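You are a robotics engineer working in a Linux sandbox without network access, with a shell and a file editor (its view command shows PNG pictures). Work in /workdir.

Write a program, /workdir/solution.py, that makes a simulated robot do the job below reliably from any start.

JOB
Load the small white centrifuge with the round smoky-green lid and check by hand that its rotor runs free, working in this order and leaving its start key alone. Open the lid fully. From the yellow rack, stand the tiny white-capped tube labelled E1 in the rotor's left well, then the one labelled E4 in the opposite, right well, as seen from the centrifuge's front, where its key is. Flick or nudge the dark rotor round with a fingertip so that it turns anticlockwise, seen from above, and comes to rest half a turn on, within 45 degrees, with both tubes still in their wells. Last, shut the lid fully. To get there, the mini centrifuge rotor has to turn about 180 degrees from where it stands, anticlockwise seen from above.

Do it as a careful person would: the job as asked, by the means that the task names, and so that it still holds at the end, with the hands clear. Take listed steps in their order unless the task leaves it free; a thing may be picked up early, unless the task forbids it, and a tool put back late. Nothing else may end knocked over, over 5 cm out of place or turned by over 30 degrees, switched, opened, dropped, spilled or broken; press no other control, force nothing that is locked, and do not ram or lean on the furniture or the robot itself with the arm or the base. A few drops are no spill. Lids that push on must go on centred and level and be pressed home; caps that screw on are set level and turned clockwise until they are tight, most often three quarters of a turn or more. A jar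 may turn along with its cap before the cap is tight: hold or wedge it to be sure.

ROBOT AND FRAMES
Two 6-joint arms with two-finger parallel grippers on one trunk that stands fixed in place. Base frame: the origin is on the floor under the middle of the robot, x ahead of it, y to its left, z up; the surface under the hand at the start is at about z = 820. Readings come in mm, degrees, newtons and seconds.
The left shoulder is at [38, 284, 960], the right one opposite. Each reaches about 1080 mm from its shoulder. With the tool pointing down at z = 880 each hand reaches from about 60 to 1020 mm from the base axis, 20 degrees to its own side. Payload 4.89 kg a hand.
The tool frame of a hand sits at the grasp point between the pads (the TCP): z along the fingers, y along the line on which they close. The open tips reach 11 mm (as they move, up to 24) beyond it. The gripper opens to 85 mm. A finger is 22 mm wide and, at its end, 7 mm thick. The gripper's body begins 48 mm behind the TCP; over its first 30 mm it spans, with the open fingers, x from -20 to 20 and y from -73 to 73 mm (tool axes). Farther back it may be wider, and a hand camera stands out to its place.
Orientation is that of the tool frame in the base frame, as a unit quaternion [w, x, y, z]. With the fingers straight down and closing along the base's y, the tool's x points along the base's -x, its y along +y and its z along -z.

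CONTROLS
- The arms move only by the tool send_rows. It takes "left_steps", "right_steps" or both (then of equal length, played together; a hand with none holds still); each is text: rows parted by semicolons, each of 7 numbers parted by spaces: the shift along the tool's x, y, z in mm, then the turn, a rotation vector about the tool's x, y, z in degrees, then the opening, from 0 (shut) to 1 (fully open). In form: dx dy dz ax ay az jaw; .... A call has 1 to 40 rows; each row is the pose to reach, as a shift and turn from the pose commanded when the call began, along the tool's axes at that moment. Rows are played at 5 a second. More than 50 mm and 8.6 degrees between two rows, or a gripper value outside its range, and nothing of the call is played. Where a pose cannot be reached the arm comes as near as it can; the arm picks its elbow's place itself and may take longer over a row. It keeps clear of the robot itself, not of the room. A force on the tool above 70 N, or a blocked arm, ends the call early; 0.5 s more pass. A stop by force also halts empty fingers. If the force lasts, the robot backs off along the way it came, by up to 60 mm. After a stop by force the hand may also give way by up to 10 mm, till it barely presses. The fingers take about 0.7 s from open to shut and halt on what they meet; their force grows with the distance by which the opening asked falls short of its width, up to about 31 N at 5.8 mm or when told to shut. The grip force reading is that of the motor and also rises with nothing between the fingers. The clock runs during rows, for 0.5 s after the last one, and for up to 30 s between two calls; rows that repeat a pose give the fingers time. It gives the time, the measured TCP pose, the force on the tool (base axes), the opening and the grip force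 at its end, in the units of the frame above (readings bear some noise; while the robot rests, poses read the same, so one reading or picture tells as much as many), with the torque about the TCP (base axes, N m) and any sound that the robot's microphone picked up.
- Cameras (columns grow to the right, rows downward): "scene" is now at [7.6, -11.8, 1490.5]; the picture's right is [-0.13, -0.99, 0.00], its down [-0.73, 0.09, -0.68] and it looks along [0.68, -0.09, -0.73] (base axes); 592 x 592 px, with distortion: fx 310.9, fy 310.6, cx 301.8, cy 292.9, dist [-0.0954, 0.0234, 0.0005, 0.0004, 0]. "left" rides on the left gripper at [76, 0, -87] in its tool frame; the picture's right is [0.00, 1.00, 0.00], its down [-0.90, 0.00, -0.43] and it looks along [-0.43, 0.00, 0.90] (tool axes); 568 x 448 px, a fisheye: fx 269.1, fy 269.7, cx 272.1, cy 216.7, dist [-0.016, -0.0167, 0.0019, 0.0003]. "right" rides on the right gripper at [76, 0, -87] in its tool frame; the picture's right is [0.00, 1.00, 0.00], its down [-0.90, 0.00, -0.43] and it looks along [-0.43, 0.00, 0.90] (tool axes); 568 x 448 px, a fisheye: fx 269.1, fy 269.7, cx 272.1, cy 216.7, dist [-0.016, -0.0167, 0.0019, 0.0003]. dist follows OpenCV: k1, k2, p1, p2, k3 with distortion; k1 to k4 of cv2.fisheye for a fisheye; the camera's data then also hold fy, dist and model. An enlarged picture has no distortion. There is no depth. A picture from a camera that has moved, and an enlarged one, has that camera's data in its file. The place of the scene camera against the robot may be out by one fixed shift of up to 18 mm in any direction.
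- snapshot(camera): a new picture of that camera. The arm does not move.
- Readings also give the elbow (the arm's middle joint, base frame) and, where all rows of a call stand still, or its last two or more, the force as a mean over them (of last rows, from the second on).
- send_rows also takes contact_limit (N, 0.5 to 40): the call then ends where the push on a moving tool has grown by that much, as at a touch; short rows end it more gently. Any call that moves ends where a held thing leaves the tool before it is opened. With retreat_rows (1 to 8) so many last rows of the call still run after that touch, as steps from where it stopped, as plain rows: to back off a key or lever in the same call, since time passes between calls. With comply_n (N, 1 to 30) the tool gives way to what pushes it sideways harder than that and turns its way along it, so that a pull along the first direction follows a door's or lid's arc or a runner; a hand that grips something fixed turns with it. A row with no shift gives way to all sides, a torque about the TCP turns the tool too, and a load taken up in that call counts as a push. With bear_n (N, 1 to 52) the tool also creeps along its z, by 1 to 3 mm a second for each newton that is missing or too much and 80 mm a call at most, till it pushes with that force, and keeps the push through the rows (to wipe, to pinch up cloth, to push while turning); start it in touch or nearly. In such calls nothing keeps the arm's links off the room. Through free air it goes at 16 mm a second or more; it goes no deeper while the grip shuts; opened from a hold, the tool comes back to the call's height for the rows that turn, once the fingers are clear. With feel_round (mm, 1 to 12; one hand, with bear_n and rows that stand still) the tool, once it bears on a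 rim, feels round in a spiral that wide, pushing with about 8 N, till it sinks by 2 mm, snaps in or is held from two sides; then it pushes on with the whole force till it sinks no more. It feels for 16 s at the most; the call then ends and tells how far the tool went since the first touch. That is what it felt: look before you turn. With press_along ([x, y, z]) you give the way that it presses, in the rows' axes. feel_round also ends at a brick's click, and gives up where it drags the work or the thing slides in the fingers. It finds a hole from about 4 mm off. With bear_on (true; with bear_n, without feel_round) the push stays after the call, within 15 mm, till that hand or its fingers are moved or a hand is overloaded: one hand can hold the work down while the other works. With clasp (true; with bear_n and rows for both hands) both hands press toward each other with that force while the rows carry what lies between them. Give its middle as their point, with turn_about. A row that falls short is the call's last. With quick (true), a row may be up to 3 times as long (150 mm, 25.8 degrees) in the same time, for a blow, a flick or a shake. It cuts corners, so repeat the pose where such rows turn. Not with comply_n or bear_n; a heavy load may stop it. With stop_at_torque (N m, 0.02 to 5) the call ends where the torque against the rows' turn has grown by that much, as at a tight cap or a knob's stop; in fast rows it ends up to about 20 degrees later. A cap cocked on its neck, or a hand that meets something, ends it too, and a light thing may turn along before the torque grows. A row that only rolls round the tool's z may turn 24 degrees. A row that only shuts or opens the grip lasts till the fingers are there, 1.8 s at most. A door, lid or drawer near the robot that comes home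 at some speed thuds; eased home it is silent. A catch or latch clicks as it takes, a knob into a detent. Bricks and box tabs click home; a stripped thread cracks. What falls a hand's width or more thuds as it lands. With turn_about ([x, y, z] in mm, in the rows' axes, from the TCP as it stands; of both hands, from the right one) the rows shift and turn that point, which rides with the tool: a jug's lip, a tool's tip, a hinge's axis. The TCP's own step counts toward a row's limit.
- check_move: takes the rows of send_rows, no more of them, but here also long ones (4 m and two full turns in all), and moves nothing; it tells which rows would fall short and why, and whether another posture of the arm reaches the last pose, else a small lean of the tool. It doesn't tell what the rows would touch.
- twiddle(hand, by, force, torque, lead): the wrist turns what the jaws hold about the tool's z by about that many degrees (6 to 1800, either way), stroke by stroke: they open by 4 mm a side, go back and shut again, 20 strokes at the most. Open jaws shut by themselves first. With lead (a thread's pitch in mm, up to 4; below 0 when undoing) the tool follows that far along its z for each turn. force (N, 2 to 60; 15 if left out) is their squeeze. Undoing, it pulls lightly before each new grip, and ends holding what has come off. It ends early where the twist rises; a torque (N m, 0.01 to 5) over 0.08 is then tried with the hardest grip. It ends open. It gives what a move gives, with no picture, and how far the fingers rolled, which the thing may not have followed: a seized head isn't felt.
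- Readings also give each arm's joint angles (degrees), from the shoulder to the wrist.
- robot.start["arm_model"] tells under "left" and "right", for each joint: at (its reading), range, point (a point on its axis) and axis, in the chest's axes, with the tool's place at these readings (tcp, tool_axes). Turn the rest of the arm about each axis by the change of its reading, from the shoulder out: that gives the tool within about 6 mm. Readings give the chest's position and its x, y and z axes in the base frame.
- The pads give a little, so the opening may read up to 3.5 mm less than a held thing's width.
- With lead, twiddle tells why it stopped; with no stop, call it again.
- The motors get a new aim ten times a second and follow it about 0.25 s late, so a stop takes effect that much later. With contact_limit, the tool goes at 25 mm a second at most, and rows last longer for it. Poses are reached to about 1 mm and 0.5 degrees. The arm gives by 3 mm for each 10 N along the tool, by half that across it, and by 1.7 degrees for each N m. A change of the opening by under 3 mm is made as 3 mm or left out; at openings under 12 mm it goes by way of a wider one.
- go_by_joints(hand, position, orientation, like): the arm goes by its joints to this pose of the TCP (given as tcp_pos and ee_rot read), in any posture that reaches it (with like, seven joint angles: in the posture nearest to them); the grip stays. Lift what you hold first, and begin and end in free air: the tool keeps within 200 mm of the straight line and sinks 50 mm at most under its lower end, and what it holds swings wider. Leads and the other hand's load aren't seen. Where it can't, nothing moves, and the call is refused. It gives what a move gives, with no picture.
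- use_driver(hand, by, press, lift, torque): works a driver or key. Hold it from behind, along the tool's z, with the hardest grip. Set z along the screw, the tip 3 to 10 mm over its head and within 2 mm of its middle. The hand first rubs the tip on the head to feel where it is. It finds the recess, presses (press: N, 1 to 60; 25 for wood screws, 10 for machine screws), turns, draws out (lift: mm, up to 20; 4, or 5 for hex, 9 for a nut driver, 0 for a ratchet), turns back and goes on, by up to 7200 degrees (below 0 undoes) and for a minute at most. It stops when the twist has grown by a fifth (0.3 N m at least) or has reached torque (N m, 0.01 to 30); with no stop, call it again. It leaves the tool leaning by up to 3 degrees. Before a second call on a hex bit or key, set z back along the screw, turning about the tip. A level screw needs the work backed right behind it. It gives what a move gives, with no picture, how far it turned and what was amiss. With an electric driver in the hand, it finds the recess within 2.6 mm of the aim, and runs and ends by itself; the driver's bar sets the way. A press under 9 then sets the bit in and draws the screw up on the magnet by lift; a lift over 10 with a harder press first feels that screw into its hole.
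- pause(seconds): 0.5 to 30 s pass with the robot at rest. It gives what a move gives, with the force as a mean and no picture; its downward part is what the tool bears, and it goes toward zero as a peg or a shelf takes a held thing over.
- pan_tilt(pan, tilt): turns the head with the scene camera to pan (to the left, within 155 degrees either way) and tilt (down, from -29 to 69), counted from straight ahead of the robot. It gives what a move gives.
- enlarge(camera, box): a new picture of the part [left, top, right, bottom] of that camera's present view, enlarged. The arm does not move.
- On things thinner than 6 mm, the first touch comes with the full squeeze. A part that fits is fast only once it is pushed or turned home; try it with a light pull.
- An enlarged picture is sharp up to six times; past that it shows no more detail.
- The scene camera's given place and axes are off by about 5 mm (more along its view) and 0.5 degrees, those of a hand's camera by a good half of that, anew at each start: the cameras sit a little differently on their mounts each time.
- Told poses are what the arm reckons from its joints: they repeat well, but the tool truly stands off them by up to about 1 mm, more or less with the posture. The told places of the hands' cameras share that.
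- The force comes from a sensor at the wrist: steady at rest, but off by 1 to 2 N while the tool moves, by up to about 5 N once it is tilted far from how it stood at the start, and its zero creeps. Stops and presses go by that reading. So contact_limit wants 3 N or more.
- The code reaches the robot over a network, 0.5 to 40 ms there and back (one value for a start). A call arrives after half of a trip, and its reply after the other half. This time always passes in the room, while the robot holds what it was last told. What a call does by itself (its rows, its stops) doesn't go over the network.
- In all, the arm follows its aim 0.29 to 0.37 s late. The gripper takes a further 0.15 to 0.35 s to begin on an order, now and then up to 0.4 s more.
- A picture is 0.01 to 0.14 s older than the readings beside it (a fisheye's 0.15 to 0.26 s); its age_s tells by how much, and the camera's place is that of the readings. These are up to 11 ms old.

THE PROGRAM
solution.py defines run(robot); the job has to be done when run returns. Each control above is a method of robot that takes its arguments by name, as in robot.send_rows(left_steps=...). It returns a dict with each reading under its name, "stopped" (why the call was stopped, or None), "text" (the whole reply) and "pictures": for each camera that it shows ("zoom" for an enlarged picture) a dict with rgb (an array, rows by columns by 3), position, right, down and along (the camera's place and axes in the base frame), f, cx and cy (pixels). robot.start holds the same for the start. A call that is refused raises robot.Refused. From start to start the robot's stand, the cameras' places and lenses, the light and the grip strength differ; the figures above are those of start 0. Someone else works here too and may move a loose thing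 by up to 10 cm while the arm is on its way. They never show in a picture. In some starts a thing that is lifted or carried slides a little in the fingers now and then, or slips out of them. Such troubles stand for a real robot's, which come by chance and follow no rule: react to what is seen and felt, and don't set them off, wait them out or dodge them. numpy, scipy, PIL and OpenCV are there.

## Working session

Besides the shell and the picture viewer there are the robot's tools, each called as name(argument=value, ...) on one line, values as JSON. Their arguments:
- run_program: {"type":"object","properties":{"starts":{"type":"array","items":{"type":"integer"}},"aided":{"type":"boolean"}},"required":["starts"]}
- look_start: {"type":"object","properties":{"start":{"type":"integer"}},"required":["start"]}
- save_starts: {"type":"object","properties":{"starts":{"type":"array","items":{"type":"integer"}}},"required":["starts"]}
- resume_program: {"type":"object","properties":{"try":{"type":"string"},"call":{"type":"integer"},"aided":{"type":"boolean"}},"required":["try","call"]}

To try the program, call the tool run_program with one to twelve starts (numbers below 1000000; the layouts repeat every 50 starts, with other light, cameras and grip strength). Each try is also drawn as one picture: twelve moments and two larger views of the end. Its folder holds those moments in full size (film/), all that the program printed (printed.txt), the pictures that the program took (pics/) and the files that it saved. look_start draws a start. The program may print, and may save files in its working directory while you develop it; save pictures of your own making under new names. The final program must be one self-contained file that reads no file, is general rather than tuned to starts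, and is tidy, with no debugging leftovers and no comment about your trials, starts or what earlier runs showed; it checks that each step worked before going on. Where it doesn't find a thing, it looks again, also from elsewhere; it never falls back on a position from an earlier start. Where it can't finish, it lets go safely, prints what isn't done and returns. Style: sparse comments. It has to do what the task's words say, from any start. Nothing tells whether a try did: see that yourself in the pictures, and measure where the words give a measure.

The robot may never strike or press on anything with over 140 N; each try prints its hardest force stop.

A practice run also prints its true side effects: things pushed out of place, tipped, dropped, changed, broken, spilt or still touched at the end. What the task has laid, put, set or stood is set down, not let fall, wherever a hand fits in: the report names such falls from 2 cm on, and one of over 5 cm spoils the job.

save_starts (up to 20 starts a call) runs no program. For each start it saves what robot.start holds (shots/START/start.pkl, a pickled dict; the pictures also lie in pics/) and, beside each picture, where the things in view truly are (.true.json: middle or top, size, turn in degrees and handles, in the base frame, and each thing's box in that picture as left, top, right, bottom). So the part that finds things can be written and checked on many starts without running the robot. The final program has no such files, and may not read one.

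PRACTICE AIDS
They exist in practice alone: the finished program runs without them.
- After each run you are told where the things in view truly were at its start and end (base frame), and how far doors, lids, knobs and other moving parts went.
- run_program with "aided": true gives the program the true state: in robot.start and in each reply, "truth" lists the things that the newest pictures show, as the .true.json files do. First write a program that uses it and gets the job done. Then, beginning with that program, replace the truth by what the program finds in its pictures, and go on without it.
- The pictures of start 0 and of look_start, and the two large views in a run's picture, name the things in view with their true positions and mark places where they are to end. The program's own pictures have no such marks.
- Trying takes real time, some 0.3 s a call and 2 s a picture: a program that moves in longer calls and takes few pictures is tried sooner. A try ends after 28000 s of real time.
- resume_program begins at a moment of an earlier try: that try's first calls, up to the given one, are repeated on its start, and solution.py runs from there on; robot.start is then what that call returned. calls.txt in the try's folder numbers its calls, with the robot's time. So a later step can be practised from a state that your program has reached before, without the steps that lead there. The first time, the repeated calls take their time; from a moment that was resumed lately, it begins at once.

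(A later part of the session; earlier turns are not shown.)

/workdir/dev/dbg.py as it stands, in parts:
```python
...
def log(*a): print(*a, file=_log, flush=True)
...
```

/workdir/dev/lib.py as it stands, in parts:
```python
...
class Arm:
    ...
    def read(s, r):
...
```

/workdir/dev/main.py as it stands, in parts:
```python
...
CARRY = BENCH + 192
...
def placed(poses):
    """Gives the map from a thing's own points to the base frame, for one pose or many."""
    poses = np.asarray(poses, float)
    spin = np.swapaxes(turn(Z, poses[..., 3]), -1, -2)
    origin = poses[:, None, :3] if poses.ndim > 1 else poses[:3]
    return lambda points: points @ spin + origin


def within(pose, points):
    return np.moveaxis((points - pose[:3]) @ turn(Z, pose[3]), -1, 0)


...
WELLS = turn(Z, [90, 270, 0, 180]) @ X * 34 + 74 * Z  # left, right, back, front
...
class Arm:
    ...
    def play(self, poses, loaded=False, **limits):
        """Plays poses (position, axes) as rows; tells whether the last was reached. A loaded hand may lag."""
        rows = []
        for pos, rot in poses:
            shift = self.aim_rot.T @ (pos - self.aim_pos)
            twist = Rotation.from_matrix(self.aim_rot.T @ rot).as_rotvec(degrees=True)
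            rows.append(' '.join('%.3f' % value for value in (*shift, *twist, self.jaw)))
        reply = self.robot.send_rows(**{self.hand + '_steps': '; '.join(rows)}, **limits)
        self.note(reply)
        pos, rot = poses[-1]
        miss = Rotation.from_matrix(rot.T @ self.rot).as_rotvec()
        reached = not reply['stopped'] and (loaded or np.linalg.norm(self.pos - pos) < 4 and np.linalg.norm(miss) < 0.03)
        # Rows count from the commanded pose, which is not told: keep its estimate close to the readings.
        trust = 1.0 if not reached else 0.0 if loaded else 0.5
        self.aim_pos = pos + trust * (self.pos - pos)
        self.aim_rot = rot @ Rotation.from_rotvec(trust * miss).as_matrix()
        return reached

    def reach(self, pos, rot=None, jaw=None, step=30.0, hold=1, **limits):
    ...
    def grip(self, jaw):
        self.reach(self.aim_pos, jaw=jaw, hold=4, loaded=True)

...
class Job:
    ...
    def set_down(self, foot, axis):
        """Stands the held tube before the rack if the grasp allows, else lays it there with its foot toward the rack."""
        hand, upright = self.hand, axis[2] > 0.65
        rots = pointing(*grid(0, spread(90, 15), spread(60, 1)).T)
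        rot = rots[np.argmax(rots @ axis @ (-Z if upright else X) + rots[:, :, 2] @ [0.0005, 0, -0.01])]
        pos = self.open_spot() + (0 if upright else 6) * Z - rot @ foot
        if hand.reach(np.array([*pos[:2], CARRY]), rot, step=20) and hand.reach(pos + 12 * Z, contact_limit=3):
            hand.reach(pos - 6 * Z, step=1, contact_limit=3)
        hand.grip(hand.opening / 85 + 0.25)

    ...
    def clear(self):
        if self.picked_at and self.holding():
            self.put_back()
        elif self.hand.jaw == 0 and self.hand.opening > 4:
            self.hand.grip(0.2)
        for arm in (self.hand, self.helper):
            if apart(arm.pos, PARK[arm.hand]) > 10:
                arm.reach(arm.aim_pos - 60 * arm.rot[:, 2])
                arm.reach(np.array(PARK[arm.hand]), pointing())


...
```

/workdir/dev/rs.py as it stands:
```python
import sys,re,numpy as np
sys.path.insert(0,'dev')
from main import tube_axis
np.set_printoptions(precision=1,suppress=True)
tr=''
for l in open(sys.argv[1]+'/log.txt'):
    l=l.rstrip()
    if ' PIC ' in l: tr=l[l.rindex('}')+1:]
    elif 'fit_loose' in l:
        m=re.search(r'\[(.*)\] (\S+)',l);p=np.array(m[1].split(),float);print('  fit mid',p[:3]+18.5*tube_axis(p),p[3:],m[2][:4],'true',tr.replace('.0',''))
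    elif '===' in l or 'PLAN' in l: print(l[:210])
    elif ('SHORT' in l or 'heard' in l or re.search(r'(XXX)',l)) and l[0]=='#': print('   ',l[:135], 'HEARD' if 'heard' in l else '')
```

```bash
cd /workdir; awk 'length>120 {print FILENAME": "FNR": "length}' dev/main.py; python -m pyflakes dev/main.py 2>&1 | head; cat dev/dbg.py; cat dev/summ.py; cat dev/main.py dev/dbg.py > solution.py
```

```text
dev/main.py: 339: 121
dev/main.py: 696: 121
python3.13: No module named pyflakes


# ---- development wrapper
import pickle, traceback
np.set_printoptions(precision=2, suppress=True, linewidth=220)
_log = open('log.txt', 'w')
def log(*a): print(*a, file=_log, flush=True)
TRUE = {}
class Proxy:
    def __init__(s, robot): s.r, s.start, s.Refused, s.n, s.last = robot, robot.start, robot.Refused, 0, robot.start
    def __getattr__(s, name):
        def call(**kw):
            r = getattr(s.r, name)(**kw); s.n += 1
            if 'left_tcp_pos' in r: s.last = r
            if r.get('pictures'):
                pic = list(r['pictures'].values())[0]
                pickle.dump(dict(pic=pic, p=JOB.hand.pos, R=JOB.hand.rot, off=JOB.hand.eye_error.copy(), machine=None if JOB.machine is None else JOB.machine.copy(), rotor=JOB.rotor, filled=JOB.filled, truth=r.get('truth'), where=where()), open('p%03d.pkl' % s.n, 'wb'))
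                t = r.get('truth') or []
                T = {x['name'].replace('mini centrifuge ', ''): x for x in t}
                log('#%d PIC' % s.n, where(), {k: (T[k]['centre'][:2], T[k].get('now', T[k].get('yaw'))) for k in ('lid', 'mini centrifuge', 'rotor', 'micro tube rack') if k in T}, [(x['centre'], x['tilt']) for x in t if x['name'] == 'micro tube'])
            return r
        return call
def where(): return '>'.join(f.name for f in traceback.extract_stack() if f.name in Job.__dict__ and f.name != '__init__')
_play = Arm.play
def play(s, poses, loaded=False, **kw):
    ok = _play(s, poses, loaded, **kw); r = s.robot.last
    extra = [l for l in r['text'].split('\n') if not l.startswith(('left', 'right', 'chest', 'head', 'time', 'stopped'))]
    log('#%d' % s.robot.n, s.hand[0], where().split('>')[-1], len(poses), 'to', np.round(poses[-1][0], 1), 'err', np.round(s.pos - poses[-1][0], 1), 'f', s.force, 'o', s.opening, 't', r['time_s'], '' if ok else 'SHORT', (r['stopped'] or '')[:110], *extra)
    return ok
Arm.play = play
def spy(name):
    f = globals()[name]
    def g(*a, **k):
        out = f(*a, **k); log('   ', name, *(out if isinstance(out, tuple) else [out])); return out
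    globals()[name] = g
for _n in 'fit_machine fit_rotor fit_rack fit_cap fit_foot fit_loose fit_lid read_label yellow_spots'.split(): spy(_n)
_survey = Job.survey
def survey(s, *a):
    out = _survey(s, *a); log('    SURVEY', out, s.hand.eye_error); return out
Job.survey = survey
_init = Job.__init__
def init(s, robot):
    global JOB
    JOB = s; _init(s, robot)
Job.__init__ = init
_run = run
def run(robot): _run(Proxy(robot))
import sys,re,os,numpy as np
for d in sys.argv[1:]:
    L=open(d+'/log.txt').read().split('\n');out=[]
    sc={}
    for l in L:
        m=re.match(r'\s+(fit_\w+) (.*) (\S+)$',l)
        if m: sc.setdefault(m[1],[]).append(float(m[3]))
    caps=np.array(sc.get('fit_cap',[0,1]));
    lid=[re.match(r'\s+fit_lid (\S+)',l)[1][:5] for l in L if 'fit_lid' in l]
    ins=[re.search(r'err \[(.*?)\]',l)[1].split()[2] for l in L if ' insert ' in l and 'SHORT' in l]
    odd=[l[:170] for l in L if ('SHORT' in l and not re.search(r' (insert|hold_down 1\d|open_lid 19) ',l)) or ('heard' in l and 'shut_lid' not in l) or 'thud' in l]
    big=[]
    for l in L:
        m=re.match(r'#(\d+) (\w) (\w+) .* f \[(.*?)\]',l)
        if m:
            f=np.array(m[4].split(),float)
            if np.linalg.norm(f)>5.5 and m[3] not in('hold_down','shut_lid'): big.append('#%s %s %s'%(m[1],m[3],f))
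    sh=[np.array(re.search(r' f \[(.*?)\]',l)[1].split(),float)[2] for l in L if ' shut_lid ' in l and ' f [' in l]
    racks=[m[1] for l in L for m in [re.search(r"'micro tube rack': (\(.*?\))",l)] if m]
    mach=[m[1] for l in L for m in [re.search(r"'mini centrifuge': (\(.*?\))",l)] if m]
    uniq=lambda a:[x for k,x in enumerate(a) if k==0 or a[k-1]!=x]
    print(os.path.basename(d),open(d+'/printed.txt').read().strip()[:70][:4 if 'Done' in open(d+'/printed.txt').read()[:5] else 200],{k[4:]:round(min(v),2) for k,v in sc.items() if k!='fit_cap'},'cap %.2f/%.2f'%(caps[caps<.5].max(initial=0),caps[caps>=.5].min(initial=1)),'lid',lid,'ins',ins,'shut',(float(max(sh)),float(min(sh))) if sh else '', 'labels',[l.split()[-1] for l in L if 'read_label' in l])
    if len(uniq(racks))>1 or len(uniq(mach))>1: print('    moves',uniq(racks)[1:],uniq(mach))
    for o in odd+big: print('    ',o)
```

```bash
cd /workdir; python - <<'E'
s=open('dev/main.py').read()
a="""        reached = not reply['stopped'] and (loaded or np.linalg.norm(self.pos - pos) < 4 and np.linalg.norm(miss) < 0.03)
"""
b="""        close = np.linalg.norm(self.pos - pos) < 4 and np.linalg.norm(miss) < 0.03
        reached = not reply['stopped'] and (loaded or close)
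"""
assert a in s; s=s.replace(a,b)
a='''"""Stands the held tube before the rack if the grasp allows, else lays it there with its foot toward the rack."""'''
b='''"""Stands the held tube before the rack if the grasp allows, else lays it there, foot toward the rack."""'''
assert a in s; s=s.replace(a,b)
a="""            self.hand.grip(0.2)
        for arm in"""
b="""            self.hand.grip(min(self.hand.opening / 85 + 0.12, 1))
        for arm in"""
assert a in s; s=s.replace(a,b)
open('dev/main.py','w').write(s)
E
awk 'length>120 {print FILENAME": "FNR": "length}' dev/main.py; cat dev/main.py dev/dbg.py > solution.py; python -c "import ast;ast.parse(open('solution.py').read())"
```

```text
(no output)
```

run_program(starts=[35,24,46,47,48,49])

```text
start 35: the program ran to its end; ended at 251 s after 132 calls; force stops 0; side effects: none; picture: runs/031_start35/film.png
truly, at the start (base frame, mm): mini centrifuge lid middle [711.0, -50.0, 935.0], turned to -0.0 degrees (shut 0.0, open 100.0); micro tube middle [560.0, -9.0, 849.0], turned -84.0 degrees; micro tube middle [560.0, -71.0, 849.0], turned -104.0 degrees; reagent bottle middle [887.0, -276.0, 1190.0], turned -95.0 degrees; reagent bottle middle [892.0, -194.0, 1190.0], turned -78.0 degrees; reagent bottle middle [890.0, -112.0, 1190.0], turned -71.0 degrees; test weight middle [680.0, -200.0, 843.0], turned 180.0 degrees; sample tube middle [566.0, 142.0, 879.0], turned -100.0 degrees; sample tube middle [566.0, 171.0, 879.0], turned -92.0 degrees; reagent bottle middle [887.0, -431.0, 1190.0], turned -73.0 degrees; beaker middle [650.0, -400.0, 857.0], turned -90.0 degrees; reagent bottle middle [887.0, -31.0, 1190.0], turned -82.0 degrees; sample tube middle [566.0, 200.0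, 879.0], turned -75.0 degrees; lab spoon middle [545.0, -382.0, 822.0], turned -90.0 degrees; sample tube middle [566.0, 229.0, 879.0], turned -74.0 degrees; micro tube rack middle [570.0, -40.0, 831.0], turned -90.0 degrees
truly, at the end (base frame, mm): mini centrifuge lid middle [711.0, -50.0, 935.0], turned to -0.0 degrees (shut 0.0, open 100.0); micro tube middle [715.0, -84.0, 897.0], turned 104.0 degrees; mini centrifuge left well top [715.0, -84.0, 872.0], turned 89.0 degrees; micro tube middle [716.0, -16.0, 897.0], turned 75.0 degrees; mini centrifuge right well top [716.0, -16.0, 872.0], turned 89.0 degrees; mini centrifuge rotor middle [715.0, -50.0, 876.0], turned to 178.8 degrees (shut 0.0, open 360.0); sample tube middle [566.0, 258.0, 879.0], turned -115.0 degrees; sample tube middle [566.0, 229.0, 879.0], turned -74.0 degrees; sample tube middle [595.0, 258.0, 879.0], turned -101.0 degrees; sample tube middle [566.0, 200.0, 879.0], turned -75.0 degrees; sample tube middle [595.0, 229.0, 879.0], turned -102.0 degrees; sample tube middle [566.0, 171.0, 879.0], turned -92.0 degrees; sample tube middle [566.0, 142.0, 879.0], turned -100.0 degrees; lab spoon middle [545.0, -382.0, 822.0], turned -90.0 degrees; tube rack middle [580.0, 200.0, 847.0], turned -90.0 degrees; beaker middle [590.0, 460.0, 857.0], turned -90.0 degrees
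truly, parts that move: mini centrifuge lid turns from 0 (shut) to 100 (open) degrees: -0 at the start, -0 to 100 on the way, -0 at the end; block heater setpoint dial turns from 0 (shut) to 270 (open) degrees: 0 at the start, 0 to 0 on the way, 0 at the end; lab timer add key slides from 0 (shut) to 2 (open) mm: -0 at the start, -0 to -0 on the way, -0 at the end; block heater power switch turns from -7 (shut) to 7 (open) degrees: -7 at the start, -7 to -7 on the way, -7 at the end; mini centrifuge start key slides from 0 (shut) to 2 (open) mm: -0 at the start, -0 to -0 on the way, -0 at the end; mini centrifuge rotor turns from 0 (shut) to 360 (open) degrees: 0 at the start, 0 to 178.8 on the way, 178.8 at the end; middle island cupboard left drawer slides from 0 (shut) to 390 (open) mm: 0 at the start, 0 to 0 on the way, 0 at the end
Done: both tubes are loaded, the rotor ran free for half a turn and the lid is shut.

start 24: the program ran to its end; ended at 246 s after 132 calls; force stops 0; side effects: none; picture: runs/031_start24/film.png
truly, at the start (base frame, mm): mini centrifuge lid middle [661.0, 0.0, 935.0], turned to -0.0 degrees (shut 0.0, open 100.0); micro tube middle [510.0, 41.0, 849.0], turned -84.0 degrees; micro tube middle [510.0, -21.0, 849.0], turned -104.0 degrees; sample tube middle [516.0, 192.0, 879.0], turned -100.0 degrees; sample tube middle [516.0, 221.0, 879.0], turned -92.0 degrees; sample tube middle [516.0, 250.0, 879.0], turned -75.0 degrees; sample tube middle [516.0, 279.0, 879.0], turned -74.0 degrees; sample tube middle [545.0, 279.0, 879.0], turned -102.0 degrees; sample tube middle [516.0, 308.0, 879.0], turned -115.0 degrees; sample tube middle [545.0, 308.0, 879.0], turned -101.0 degrees; reagent bottle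 middle [837.0, -226.0, 1190.0], turned -95.0 degrees; reagent bottle middle [842.0, -144.0, 1190.0], turned -78.0 degrees; block heater power switch middle [594.0, 186.0, 866.0], turned to -7.0 degrees (shut -7.0, open 7.0); tube rack middle [530.0, 250.0, 847.0], turned -90.0 degrees; block heater setpoint dial middle [591.0, 242.0, 862.0], turned to 0.0 degrees (shut 0.0, open 270.0); reagent bottle middle [840.0, -62.0, 1190.0], turned -71.0 degrees
truly, at the end (base frame, mm): mini centrifuge lid middle [661.0, 0.0, 935.0], turned to -0.0 degrees (shut 0.0, open 100.0); micro tube middle [664.0, -34.0, 897.0], turned 95.0 degrees; mini centrifuge left well top [664.0, -34.0, 872.0], turned 88.0 degrees; micro tube middle [666.0, 34.0, 897.0], turned 75.0 degrees; mini centrifuge right well top [666.0, 34.0, 872.0], turned 88.0 degrees; mini centrifuge rotor middle [665.0, 0.0, 876.0], turned to 178.3 degrees (shut 0.0, open 360.0); sample tube middle [516.0, 308.0, 879.0], turned -115.0 degrees; sample tube middle [516.0, 279.0, 879.0], turned -74.0 degrees; sample tube middle [516.0, 250.0, 879.0], turned -75.0 degrees; sample tube middle [545.0, 308.0, 879.0], turned -101.0 degrees; sample tube middle [545.0, 279.0, 879.0], turned -102.0 degrees; sample tube middle [516.0, 221.0, 879.0], turned -92.0 degrees; sample tube middle [516.0, 192.0, 879.0], turned -100.0 degrees; tube rack middle [530.0, 250.0, 847.0], turned -90.0 degrees; block heater setpoint dial middle [591.0, 242.0, 862.0], turned to 0.0 degrees (shut 0.0, open 270.0); lab spoon middle [495.0, -332.0, 822.0], turned -90.0 degrees
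truly, parts that move: mini centrifuge lid turns from 0 (shut) to 100 (open) degrees: -0 at the start, -0 to 100 on the way, -0 at the end; block heater power switch turns from -7 (shut) to 7 (open) degrees: -7 at the start, -7 to -7 on the way, -7 at the end; block heater setpoint dial turns from 0 (shut) to 270 (open) degrees: 0 at the start, 0 to 0 on the way, 0 at the end; lab timer add key slides from 0 (shut) to 2 (open) mm: -0 at the start, -0 to -0 on the way, -0 at the end; mini centrifuge start key slides from 0 (shut) to 2 (open) mm: -0 at the start, -0 to -0 on the way, -0 at the end; mini centrifuge rotor turns from 0 (shut) to 360 (open) degrees: 0 at the start, 0 to 178.3 on the way, 178.3 at the end; middle island cupboard left drawer slides from 0 (shut) to 390 (open) mm: 0 at the start, 0 to 0 on the way, 0 at the end
Done: both tubes are loaded, the rotor ran free for half a turn and the lid is shut.

start 46: the program ran to its end; ended at 244 s after 133 calls; force stops 0; side effects: none; picture: runs/031_start46/film.png
truly, at the start (base frame, mm): mini centrifuge lid middle [711.0, 0.0, 935.0], turned to -0.0 degrees (shut 0.0, open 100.0); micro tube middle [560.0, 41.0, 849.0], turned -84.0 degrees; micro tube middle [560.0, -21.0, 849.0], turned -104.0 degrees; sample tube middle [566.0, 250.0, 879.0], turned -75.0 degrees; sample tube middle [566.0, 221.0, 879.0], turned -92.0 degrees; sample tube middle [566.0, 279.0, 879.0], turned -74.0 degrees; sample tube middle [566.0, 192.0, 879.0], turned -100.0 degrees; sample tube middle [566.0, 308.0, 879.0], turned -115.0 degrees; sample tube middle [595.0, 279.0, 879.0], turned -102.0 degrees; sample tube middle [595.0, 308.0, 879.0], turned -101.0 degrees; tube rack middle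 [580.0, 250.0, 847.0], turned -90.0 degrees; block heater setpoint dial middle [641.0, 242.0, 862.0], turned to 0.0 degrees (shut 0.0, open 270.0); block heater power switch middle [644.0, 186.0, 866.0], turned to -7.0 degrees (shut -7.0, open 7.0); lab bottle middle [899.0, 240.0, 1206.0], turned -89.0 degrees; lab bottle middle [900.0, 141.0, 1206.0], turned -71.0 degrees; block heater middle [755.0, 250.0, 877.0], turned -90.0 degrees
truly, at the end (base frame, mm): mini centrifuge lid middle [711.0, 0.0, 935.0], turned to -0.0 degrees (shut 0.0, open 100.0); micro tube middle [712.0, -33.0, 897.0], turned 93.0 degrees; mini centrifuge left well top [713.0, -34.0, 872.0], turned 87.0 degrees; micro tube middle [718.0, 33.0, 897.0], turned 73.0 degrees; mini centrifuge right well top [717.0, 34.0, 872.0], turned 87.0 degrees; mini centrifuge rotor middle [715.0, 0.0, 876.0], turned to 176.6 degrees (shut 0.0, open 360.0); sample tube middle [566.0, 308.0, 879.0], turned -115.0 degrees; sample tube middle [566.0, 279.0, 879.0], turned -74.0 degrees; sample tube middle [566.0, 250.0, 879.0], turned -75.0 degrees; sample tube middle [595.0, 308.0, 879.0], turned -101.0 degrees; sample tube middle [595.0, 279.0, 879.0], turned -102.0 degrees; sample tube middle [566.0, 221.0, 879.0], turned -92.0 degrees; sample tube middle [566.0, 192.0, 879.0], turned -100.0 degrees; tube rack middle [580.0, 250.0, 847.0], turned -90.0 degrees; lab spoon middle [545.0, -332.0, 822.0], turned -90.0 degrees; block heater setpoint dial middle [641.0, 242.0, 862.0], turned to 0.0 degrees (shut 0.0, open 270.0)
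truly, parts that move: mini centrifuge lid turns from 0 (shut) to 100 (open) degrees: -0 at the start, -0 to 100 on the way, -0 at the end; block heater setpoint dial turns from 0 (shut) to 270 (open) degrees: 0 at the start, 0 to 0 on the way, 0 at the end; block heater power switch turns from -7 (shut) to 7 (open) degrees: -7 at the start, -7 to -7 on the way, -7 at the end; lab timer add key slides from 0 (shut) to 2 (open) mm: -0 at the start, -0 to -0 on the way, -0 at the end; lab timer start key slides from 0 (shut) to 2 (open) mm: -0 at the start, -0 to -0 on the way, -0 at the end; mini centrifuge start key slides from 0 (shut) to 2 (open) mm: -0 at the start, -0 to -0 on the way, -0 at the end; mini centrifuge rotor turns from 0 (shut) to 360 (open) degrees: 0 at the start, -0.1 to 176.6 on the way, 176.6 at the end; middle island cupboard left drawer slides from 0 (shut) to 390 (open) mm: 0 at the start, 0 to 0 on the way, 0 at the end
Done: both tubes are loaded, the rotor ran free for half a turn and the lid is shut.

start 47: the program ran to its end; ended at 249 s after 134 calls; force stops 0; side effects: none; picture: runs/031_start47/film.png
truly, at the start (base frame, mm): mini centrifuge lid middle [711.0, -50.0, 935.0], turned to -0.0 degrees (shut 0.0, open 100.0); micro tube middle [560.0, -9.0, 849.0], turned -84.0 degrees; micro tube middle [560.0, -71.0, 849.0], turned -104.0 degrees; sample tube middle [566.0, 171.0, 879.0], turned -92.0 degrees; sample tube middle [566.0, 142.0, 879.0], turned -100.0 degrees; sample tube middle [566.0, 200.0, 879.0], turned -75.0 degrees; sample tube middle [566.0, 229.0, 879.0], turned -74.0 degrees; sample tube middle [566.0, 258.0, 879.0], turned -115.0 degrees; sample tube middle [595.0, 229.0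, 879.0], turned -102.0 degrees; reagent bottle middle [887.0, -276.0, 1190.0], turned -95.0 degrees; sample tube middle [595.0, 258.0, 879.0], turned -101.0 degrees; reagent bottle middle [892.0, -194.0, 1190.0], turned -78.0 degrees; reagent bottle middle [890.0, -356.0, 1190.0], turned -70.0 degrees; tube rack middle [580.0, 200.0, 847.0], turned -90.0 degrees; reagent bottle middle [890.0, -112.0, 1190.0], turned -71.0 degrees; test weight middle [680.0, -200.0, 843.0], turned 180.0 degrees
truly, at the end (base frame, mm): mini centrifuge lid middle [711.0, -50.0, 935.0], turned to -0.0 degrees (shut 0.0, open 100.0); micro tube middle [714.0, -84.0, 897.0], turned 114.0 degrees; mini centrifuge left well top [714.0, -84.0, 872.0], turned 88.0 degrees; micro tube middle [716.0, -16.0, 897.0], turned 75.0 degrees; mini centrifuge right well top [716.0, -16.0, 872.0], turned 88.0 degrees; mini centrifuge rotor middle [715.0, -50.0, 876.0], turned to 178.4 degrees (shut 0.0, open 360.0); sample tube middle [566.0, 258.0, 879.0], turned -115.0 degrees; sample tube middle [566.0, 229.0, 879.0], turned -74.0 degrees; sample tube middle [595.0, 258.0, 879.0], turned -101.0 degrees; sample tube middle [566.0, 200.0, 879.0], turned -75.0 degrees; sample tube middle [595.0, 229.0, 879.0], turned -102.0 degrees; sample tube middle [566.0, 171.0, 879.0], turned -92.0 degrees; sample tube middle [566.0, 142.0, 879.0], turned -100.0 degrees; lab spoon middle [545.0, -382.0, 822.0], turned -90.0 degrees; tube rack middle [580.0, 200.0, 847.0], turned -90.0 degrees; beaker middle [590.0, 460.0, 857.0], turned -90.0 degrees
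truly, parts that move: mini centrifuge lid turns from 0 (shut) to 100 (open) degrees: -0 at the start, -0 to 100 on the way, -0 at the end; block heater setpoint dial turns from 0 (shut) to 270 (open) degrees: 0 at the start, 0 to 0 on the way, 0 at the end; lab timer add key slides from 0 (shut) to 2 (open) mm: -0 at the start, -0 to -0 on the way, -0 at the end; block heater power switch turns from -7 (shut) to 7 (open) degrees: -7 at the start, -7 to -7 on the way, -7 at the end; mini centrifuge start key slides from 0 (shut) to 2 (open) mm: -0 at the start, -0 to -0 on the way, -0 at the end; mini centrifuge rotor turns from 0 (shut) to 360 (open) degrees: 0 at the start, -0.2 to 178.4 on the way, 178.4 at the end; middle island cupboard left drawer slides from 0 (shut) to 390 (open) mm: 0 at the start, 0 to 0 on the way, 0 at the end
Done: both tubes are loaded, the rotor ran free for half a turn and the lid is shut.

start 48: the program ran to its end; ended at 251 s after 132 calls; force stops 0; side effects: none; picture: runs/031_start48/film.png
truly, at the start (base frame, mm): mini centrifuge lid middle [711.0, 0.0, 935.0], turned to -0.0 degrees (shut 0.0, open 100.0); micro tube middle [560.0, 41.0, 849.0], turned -84.0 degrees; micro tube middle [560.0, -21.0, 849.0], turned -104.0 degrees; reagent bottle middle [887.0, -226.0, 1190.0], turned -95.0 degrees; reagent bottle middle [892.0, -144.0, 1190.0], turned -78.0 degrees; sample tube middle [566.0, 250.0, 879.0], turned -75.0 degrees; sample tube middle [566.0, 279.0, 879.0], turned -74.0 degrees; sample tube middle [566.0, 221.0, 879.0], turned -92.0 degrees; sample tube middle [566.0, 308.0, 879.0], turned -115.0 degrees; sample tube middle [566.0, 192.0, 879.0], turned -100.0 degrees; sample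 tube middle [595.0, 279.0, 879.0], turned -102.0 degrees; reagent bottle middle [890.0, -306.0, 1190.0], turned -70.0 degrees; sample tube middle [595.0, 308.0, 879.0], turned -101.0 degrees; reagent bottle middle [890.0, -62.0, 1190.0], turned -71.0 degrees; test weight middle [680.0, -150.0, 843.0], turned 180.0 degrees; beaker middle [650.0, -350.0, 857.0], turned -90.0 degrees
truly, at the end (base frame, mm): mini centrifuge lid middle [711.0, 0.0, 935.0], turned to -0.0 degrees (shut 0.0, open 100.0); micro tube middle [714.0, -33.0, 897.0], turned 95.0 degrees; mini centrifuge left well top [714.0, -34.0, 872.0], turned 89.0 degrees; micro tube middle [716.0, 34.0, 897.0], turned 76.0 degrees; mini centrifuge right well top [716.0, 34.0, 872.0], turned 89.0 degrees; mini centrifuge rotor middle [715.0, 0.0, 876.0], turned to 178.6 degrees (shut 0.0, open 360.0); sample tube middle [566.0, 308.0, 879.0], turned -115.0 degrees; sample tube middle [566.0, 279.0, 879.0], turned -74.0 degrees; sample tube middle [566.0, 250.0, 879.0], turned -75.0 degrees; sample tube middle [595.0, 308.0, 879.0], turned -101.0 degrees; sample tube middle [595.0, 279.0, 879.0], turned -102.0 degrees; sample tube middle [566.0, 221.0, 879.0], turned -92.0 degrees; sample tube middle [566.0, 192.0, 879.0], turned -100.0 degrees; tube rack middle [580.0, 250.0, 847.0], turned -90.0 degrees; lab spoon middle [545.0, -332.0, 822.0], turned -90.0 degrees; block heater setpoint dial middle [641.0, 242.0, 862.0], turned to 0.0 degrees (shut 0.0, open 270.0)
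truly, parts that move: mini centrifuge lid turns from 0 (shut) to 100 (open) degrees: -0 at the start, -0 to 100 on the way, -0 at the end; block heater setpoint dial turns from 0 (shut) to 270 (open) degrees: 0 at the start, 0 to 0 on the way, 0 at the end; lab timer add key slides from 0 (shut) to 2 (open) mm: -0 at the start, -0 to -0 on the way, -0 at the end; lab timer start key slides from 0 (shut) to 2 (open) mm: -0 at the start, -0 to -0 on the way, -0 at the end; block heater power switch turns from -7 (shut) to 7 (open) degrees: -7 at the start, -7 to -7 on the way, -7 at the end; mini centrifuge start key slides from 0 (shut) to 2 (open) mm: -0 at the start, -0 to -0 on the way, -0 at the end; mini centrifuge rotor turns from 0 (shut) to 360 (open) degrees: 0 at the start, -0.1 to 178.6 on the way, 178.6 at the end; middle island cupboard left drawer slides from 0 (shut) to 390 (open) mm: 0 at the start, 0 to 0 on the way, 0 at the end
Done: both tubes are loaded, the rotor ran free for half a turn and the lid is shut.

start 49: the program ran to its end; ended at 245 s after 131 calls; force stops 0; side effects: none; picture: runs/031_start49/film.png
truly, at the start (base frame, mm): mini centrifuge lid middle [711.0, 0.0, 935.0], turned to -0.0 degrees (shut 0.0, open 100.0); micro tube middle [560.0, 41.0, 849.0], turned -84.0 degrees; micro tube middle [560.0, -21.0, 849.0], turned -104.0 degrees; sample tube middle [566.0, 192.0, 879.0], turned -100.0 degrees; sample tube middle [566.0, 221.0, 879.0], turned -92.0 degrees; sample tube middle [566.0, 250.0, 879.0], turned -75.0 degrees; sample tube middle [566.0, 279.0, 879.0], turned -74.0 degrees; sample tube middle [566.0, 308.0, 879.0], turned -115.0 degrees; sample tube middle [595.0, 279.0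, 879.0], turned -102.0 degrees; sample tube middle [595.0, 308.0, 879.0], turned -101.0 degrees; tube rack middle [580.0, 250.0, 847.0], turned -90.0 degrees; block heater power switch middle [644.0, 186.0, 866.0], turned to -7.0 degrees (shut -7.0, open 7.0); block heater setpoint dial middle [641.0, 242.0, 862.0], turned to 0.0 degrees (shut 0.0, open 270.0); micro tube rack middle [570.0, 10.0, 831.0], turned -90.0 degrees
truly, at the end (base frame, mm): mini centrifuge lid middle [711.0, 0.0, 935.0], turned to -0.0 degrees (shut 0.0, open 100.0); micro tube middle [714.0, -34.0, 897.0], turned 94.0 degrees; mini centrifuge left well top [714.0, -34.0, 872.0], turned 88.0 degrees; micro tube middle [717.0, 34.0, 897.0], turned 74.0 degrees; mini centrifuge right well top [716.0, 34.0, 872.0], turned 88.0 degrees; mini centrifuge rotor middle [715.0, 0.0, 876.0], turned to 177.5 degrees (shut 0.0, open 360.0); sample tube middle [566.0, 308.0, 879.0], turned -115.0 degrees; sample tube middle [566.0, 279.0, 879.0], turned -74.0 degrees; sample tube middle [566.0, 250.0, 879.0], turned -75.0 degrees; sample tube middle [595.0, 308.0, 879.0], turned -101.0 degrees; sample tube middle [595.0, 279.0, 879.0], turned -102.0 degrees; sample tube middle [566.0, 221.0, 879.0], turned -92.0 degrees; sample tube middle [566.0, 192.0, 879.0], turned -100.0 degrees; tube rack middle [580.0, 250.0, 847.0], turned -90.0 degrees; lab spoon middle [545.0, -332.0, 822.0], turned -90.0 degrees; block heater setpoint dial middle [641.0, 242.0, 862.0], turned to 0.0 degrees (shut 0.0, open 270.0)
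truly, parts that move: mini centrifuge lid turns from 0 (shut) to 100 (open) degrees: -0 at the start, -0 to 100 on the way, -0 at the end; block heater power switch turns from -7 (shut) to 7 (open) degrees: -7 at the start, -7 to -7 on the way, -7 at the end; block heater setpoint dial turns from 0 (shut) to 270 (open) degrees: 0 at the start, 0 to 0 on the way, 0 at the end; lab timer add key slides from 0 (shut) to 2 (open) mm: -0 at the start, -0 to -0 on the way, -0 at the end; lab timer start key slides from 0 (shut) to 2 (open) mm: -0 at the start, -0 to -0 on the way, -0 at the end; mini centrifuge start key slides from 0 (shut) to 2 (open) mm: -0 at the start, -0 to -0 on the way, -0 at the end; mini centrifuge rotor turns from 0 (shut) to 360 (open) degrees: 0 at the start, -0.1 to 177.5 on the way, 177.5 at the end; middle island cupboard left drawer slides from 0 (shut) to 390 (open) mm: 0 at the start, 0 to 0 on the way, 0 at the end
Done: both tubes are loaded, the rotor ran free for half a turn and the lid is shut.
```

```bash
cd /workdir; python dev/summ.py runs/031_start*
```

```text
031_start24 Done {'machine': 0.74, 'lid': 0.37, 'rotor': 0.78, 'rack': 0.75, 'foot': 0.96} cap 0.34/0.69 lid ['38.77', '100.5', '43.4', '-0.72'] ins ['3.1', '3.1'] shut (11.9, -1.5) labels ['E4', 'E1', 'E4']
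031_start35 Done {'machine': 0.8, 'lid': 0.38, 'rotor': 0.77, 'rack': 0.77, 'foot': 0.97} cap 0.31/0.71 lid ['37.32', '101.0', '44.52', '-0.87'] ins ['2.8', '2.8'] shut (9.8, -2.6) labels ['E4', 'E1', 'E4']
031_start46 Done {'machine': 0.77, 'lid': 0.41, 'rotor': 0.78, 'rack': 0.76, 'foot': 0.96} cap 0.33/0.70 lid ['39.4', '99.32', '45.25', '-0.72'] ins ['2.7', '3.1'] shut (15.5, 0.1) labels ['E4', 'E1', 'E4']
     #19 unlatch [ 4.2 -4.2  2.7]
     #30 open_lid [ 1.7 -4.5  2.9]
     #31 open_lid [ 0.7 -4.8  2.7]
     #32 open_lid [ 1.1 -4.9  3.2]
     #33 open_lid [ 2.1 -4.6  2.7]
031_start47 Done {'machine': 0.77, 'lid': 0.38, 'rotor': 0.76, 'rack': 0.74, 'foot': 0.95} cap 0.33/0.70 lid ['39.00', '101.1', '43.69', '-0.87'] ins ['2.7', '3.2'] shut (17.5, -1.5) labels ['E4', 'E1', 'E4']
031_start48 Done {'machine': 0.63, 'lid': 0.36, 'rotor': 0.76, 'rack': 0.76, 'foot': 0.95} cap 0.31/0.71 lid ['38.5', '100.0', '44.30', '-0.72'] ins ['3.1', '3.'] shut (10.8, -1.0) labels ['E4', 'E1', 'E4']
031_start49 Done {'machine': 0.74, 'lid': 0.36, 'rotor': 0.73, 'rack': 0.71, 'foot': 0.92} cap 0.37/0.62 lid ['39.5', '100.5', '44.6', '-0.72'] ins ['2.8', '3.1'] shut (6.6, -1.7) labels ['E4', 'E1', 'E4']
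```

View /workdir/runs/031_start47/film.png

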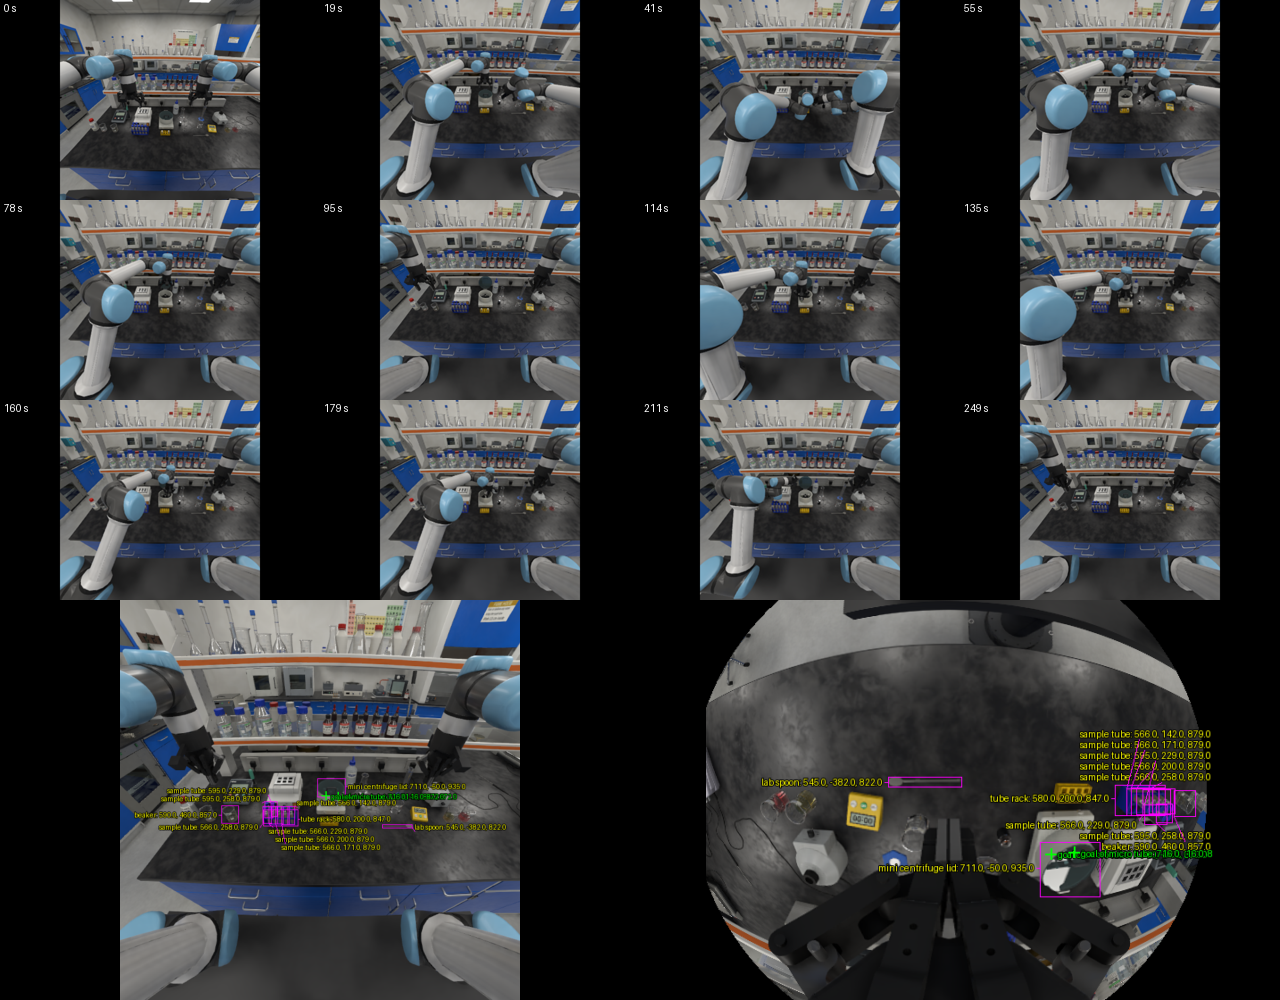

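```bash
cd /workdir; cat dev/x36.py; echo ------; cat dev/x4.py; echo -----; cat dev/rs.sh; echo ----; grep -n -B6 -A6 'left the tool\|SHORT' runs/0*_start35/log.txt | grep -n 'left\b' | head; ls runs | grep start35
```

```text
def resumed(robot):
    pics = {h: robot.snapshot(camera=h)['pictures'][h] for h in ('left', 'right')}
    robot.start['pictures'] = pics
    job = Job(Proxy(robot))
    job.rotor = np.array([714.7, -0.8, 820, 0.0]); job.machine = job.rotor.copy(); job.start_yaw = 0.0
    job.rack = np.array([569.3, 9.3, 820, 0]); job.filled = 1
    job.hand.eye_error = np.array([-3.0, 0.69, 1.56]); job.hand.jaw = 0
    return job
------
DROPS = [(-112, 36, 192), (-120, -22, 192), (-95, 36, 192), (-86, -27, 110), (-140, 38, 192), (-75, 36, 192), (-20, -33, 192)]
def run(robot):
    job = resumed(robot); h = job.hand
    job.picked_at = (np.array([559.1, -21.7, 878.7]), pointing())
    try:
        for d in DROPS:
            log('=== DROP', d); h.rise(); h.go(job.at(*d[:2], 192), pointing()); h.go(job.at(*d)); h.grip(0.27)
            log('=== LENGTH', job.retrieve())
        job.insert(55); job.filled += 1; log('=== STAND', job.tubes_stand())
    except Trouble as t: log('=== TROUBLE', t)
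_plan = Job.plan_grasp
def plan(s, tube, f):
    g = _plan(s, tube, f); log('    PLAN', g and (g[0], 'z', g[1][:, 2], 'y', g[1][:, 1], g[2], 'own', (tube[:3] - g[0]) @ g[1])); return g
Job.plan_grasp = plan
-----
python dev/rs.py $1 | sed 's/(\[71[4-6], 3[3-5], 897\], [0-9]), //; s/array//g; s/  */ /g' | grep -v "set_down \(19\|20\) .*the f" | cut -c1-170
----
21:runs/019_start35/log.txt:38:#32 l open_lid 19 to [ 803.9  -50.4 1068.1] err [-13.    0.2   2.4] f [-1.3 -1.9 -2.9] o 0.0 t 75.1 SHORT stopped in row 13 (left hand): the force on the tool changed by as much as was asked; the commanded pose now l
35:runs/019_start35/log.txt:89:#63 l insert 21 to [715.8 -16.9 923.3] err [0.6 0.3 3.1] f [0.4 0.3 1.6] o 12.8 t 126.1 SHORT stopped in row 21 (left hand): the force on the tool changed by as much as was asked; the commanded pose now l
49:runs/019_start35/log.txt:119:#80 l insert 9 to [ 715.6  -84.2 1012. ] err [-73.2   5.5   0.2] f [-0.1 -0.8  0.6] o 0.0 t 149.1 SHORT stopped in row 5 (left hand): the held thing left the tool; the commanded pose is now the measured one heard: thud
108:runs/022_start35/log.txt:1:#1 l  6 to [ 680.5  -83.2 1012. ] err [-23.7   2.7   0.2] f [-0.7 -0.7  0.8] o 0.0 t 149.2 SHORT stopped in row 5 (left hand): the held thing left the tool; the commanded pose is now the measured one heard: thud
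130:runs/031_start35/log.txt:38:#32 l open_lid 19 to [ 803.6  -50.3 1068.1] err [-12.5  -0.1   3.2] f [-1.1 -2.4 -3.7] o 0.0 t 75.1 SHORT stopped in row 12 (left hand): the force on the tool changed by as much as was asked; the commanded pose now l
144:runs/031_start35/log.txt:89:#63 l insert 21 to [714.2 -16.4 924.4] err [-0.2 -0.1  2.8] f [0.1 0.2 0.9] o 12.8 t 127.1 SHORT stopped in row 21 (left hand): the force on the tool changed by as much as was asked; the commanded pose now l
158:runs/031_start35/log.txt:126:#85 l insert 21 to [715.8 -84.  923.3] err [ 0.4 -0.2  2.8] f [ 0.1 -0.2  0.5] o 12.8 t 162.6 SHORT stopped in row 21 (left hand): the force on the tool changed by as much as was asked; the commanded pose now l
019_start35
020_start35
022_start35
031_start35
```

```bash
cd /workdir; cat > dev/x5.py <<'E'

# ---- practice: let go of one tube on purpose on its way to the well
_insert = Job.insert
def insert(s, length):
    rng = np.random.default_rng(int(abs(s.robot.start['left_tcp_pos'][0]) * 10))
    which, part = rng.integers(2), rng.uniform(0.1, 0.95)
    if s.filled == which and not getattr(s, 'dropped', False):
        s.dropped = True; h = s.hand
        well = placed(s.rotor)(WELLS[s.filled]); goal = np.array([*well[:2], CARRY])
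        h.reach(h.aim_pos + part * (goal - h.aim_pos), step=20)
        log('=== DROP', which, round(part, 2), within(s.machine, h.pos)); h.grip(0.27); h.grip(0)
    return _insert(s, length)
Job.insert = insert
_plan = Job.plan_grasp
def plan(s, tube, f):
    g = _plan(s, tube, f); log('    PLAN', g and (g[0], 'z', g[1][:, 2], 'y', g[1][:, 1], g[2], 'own', (tube[:3] - g[0]) @ g[1])); return g
Job.plan_grasp = plan
E
cat dev/main.py dev/dbg.py dev/x5.py > solution.py
```

```text
(no output)
```

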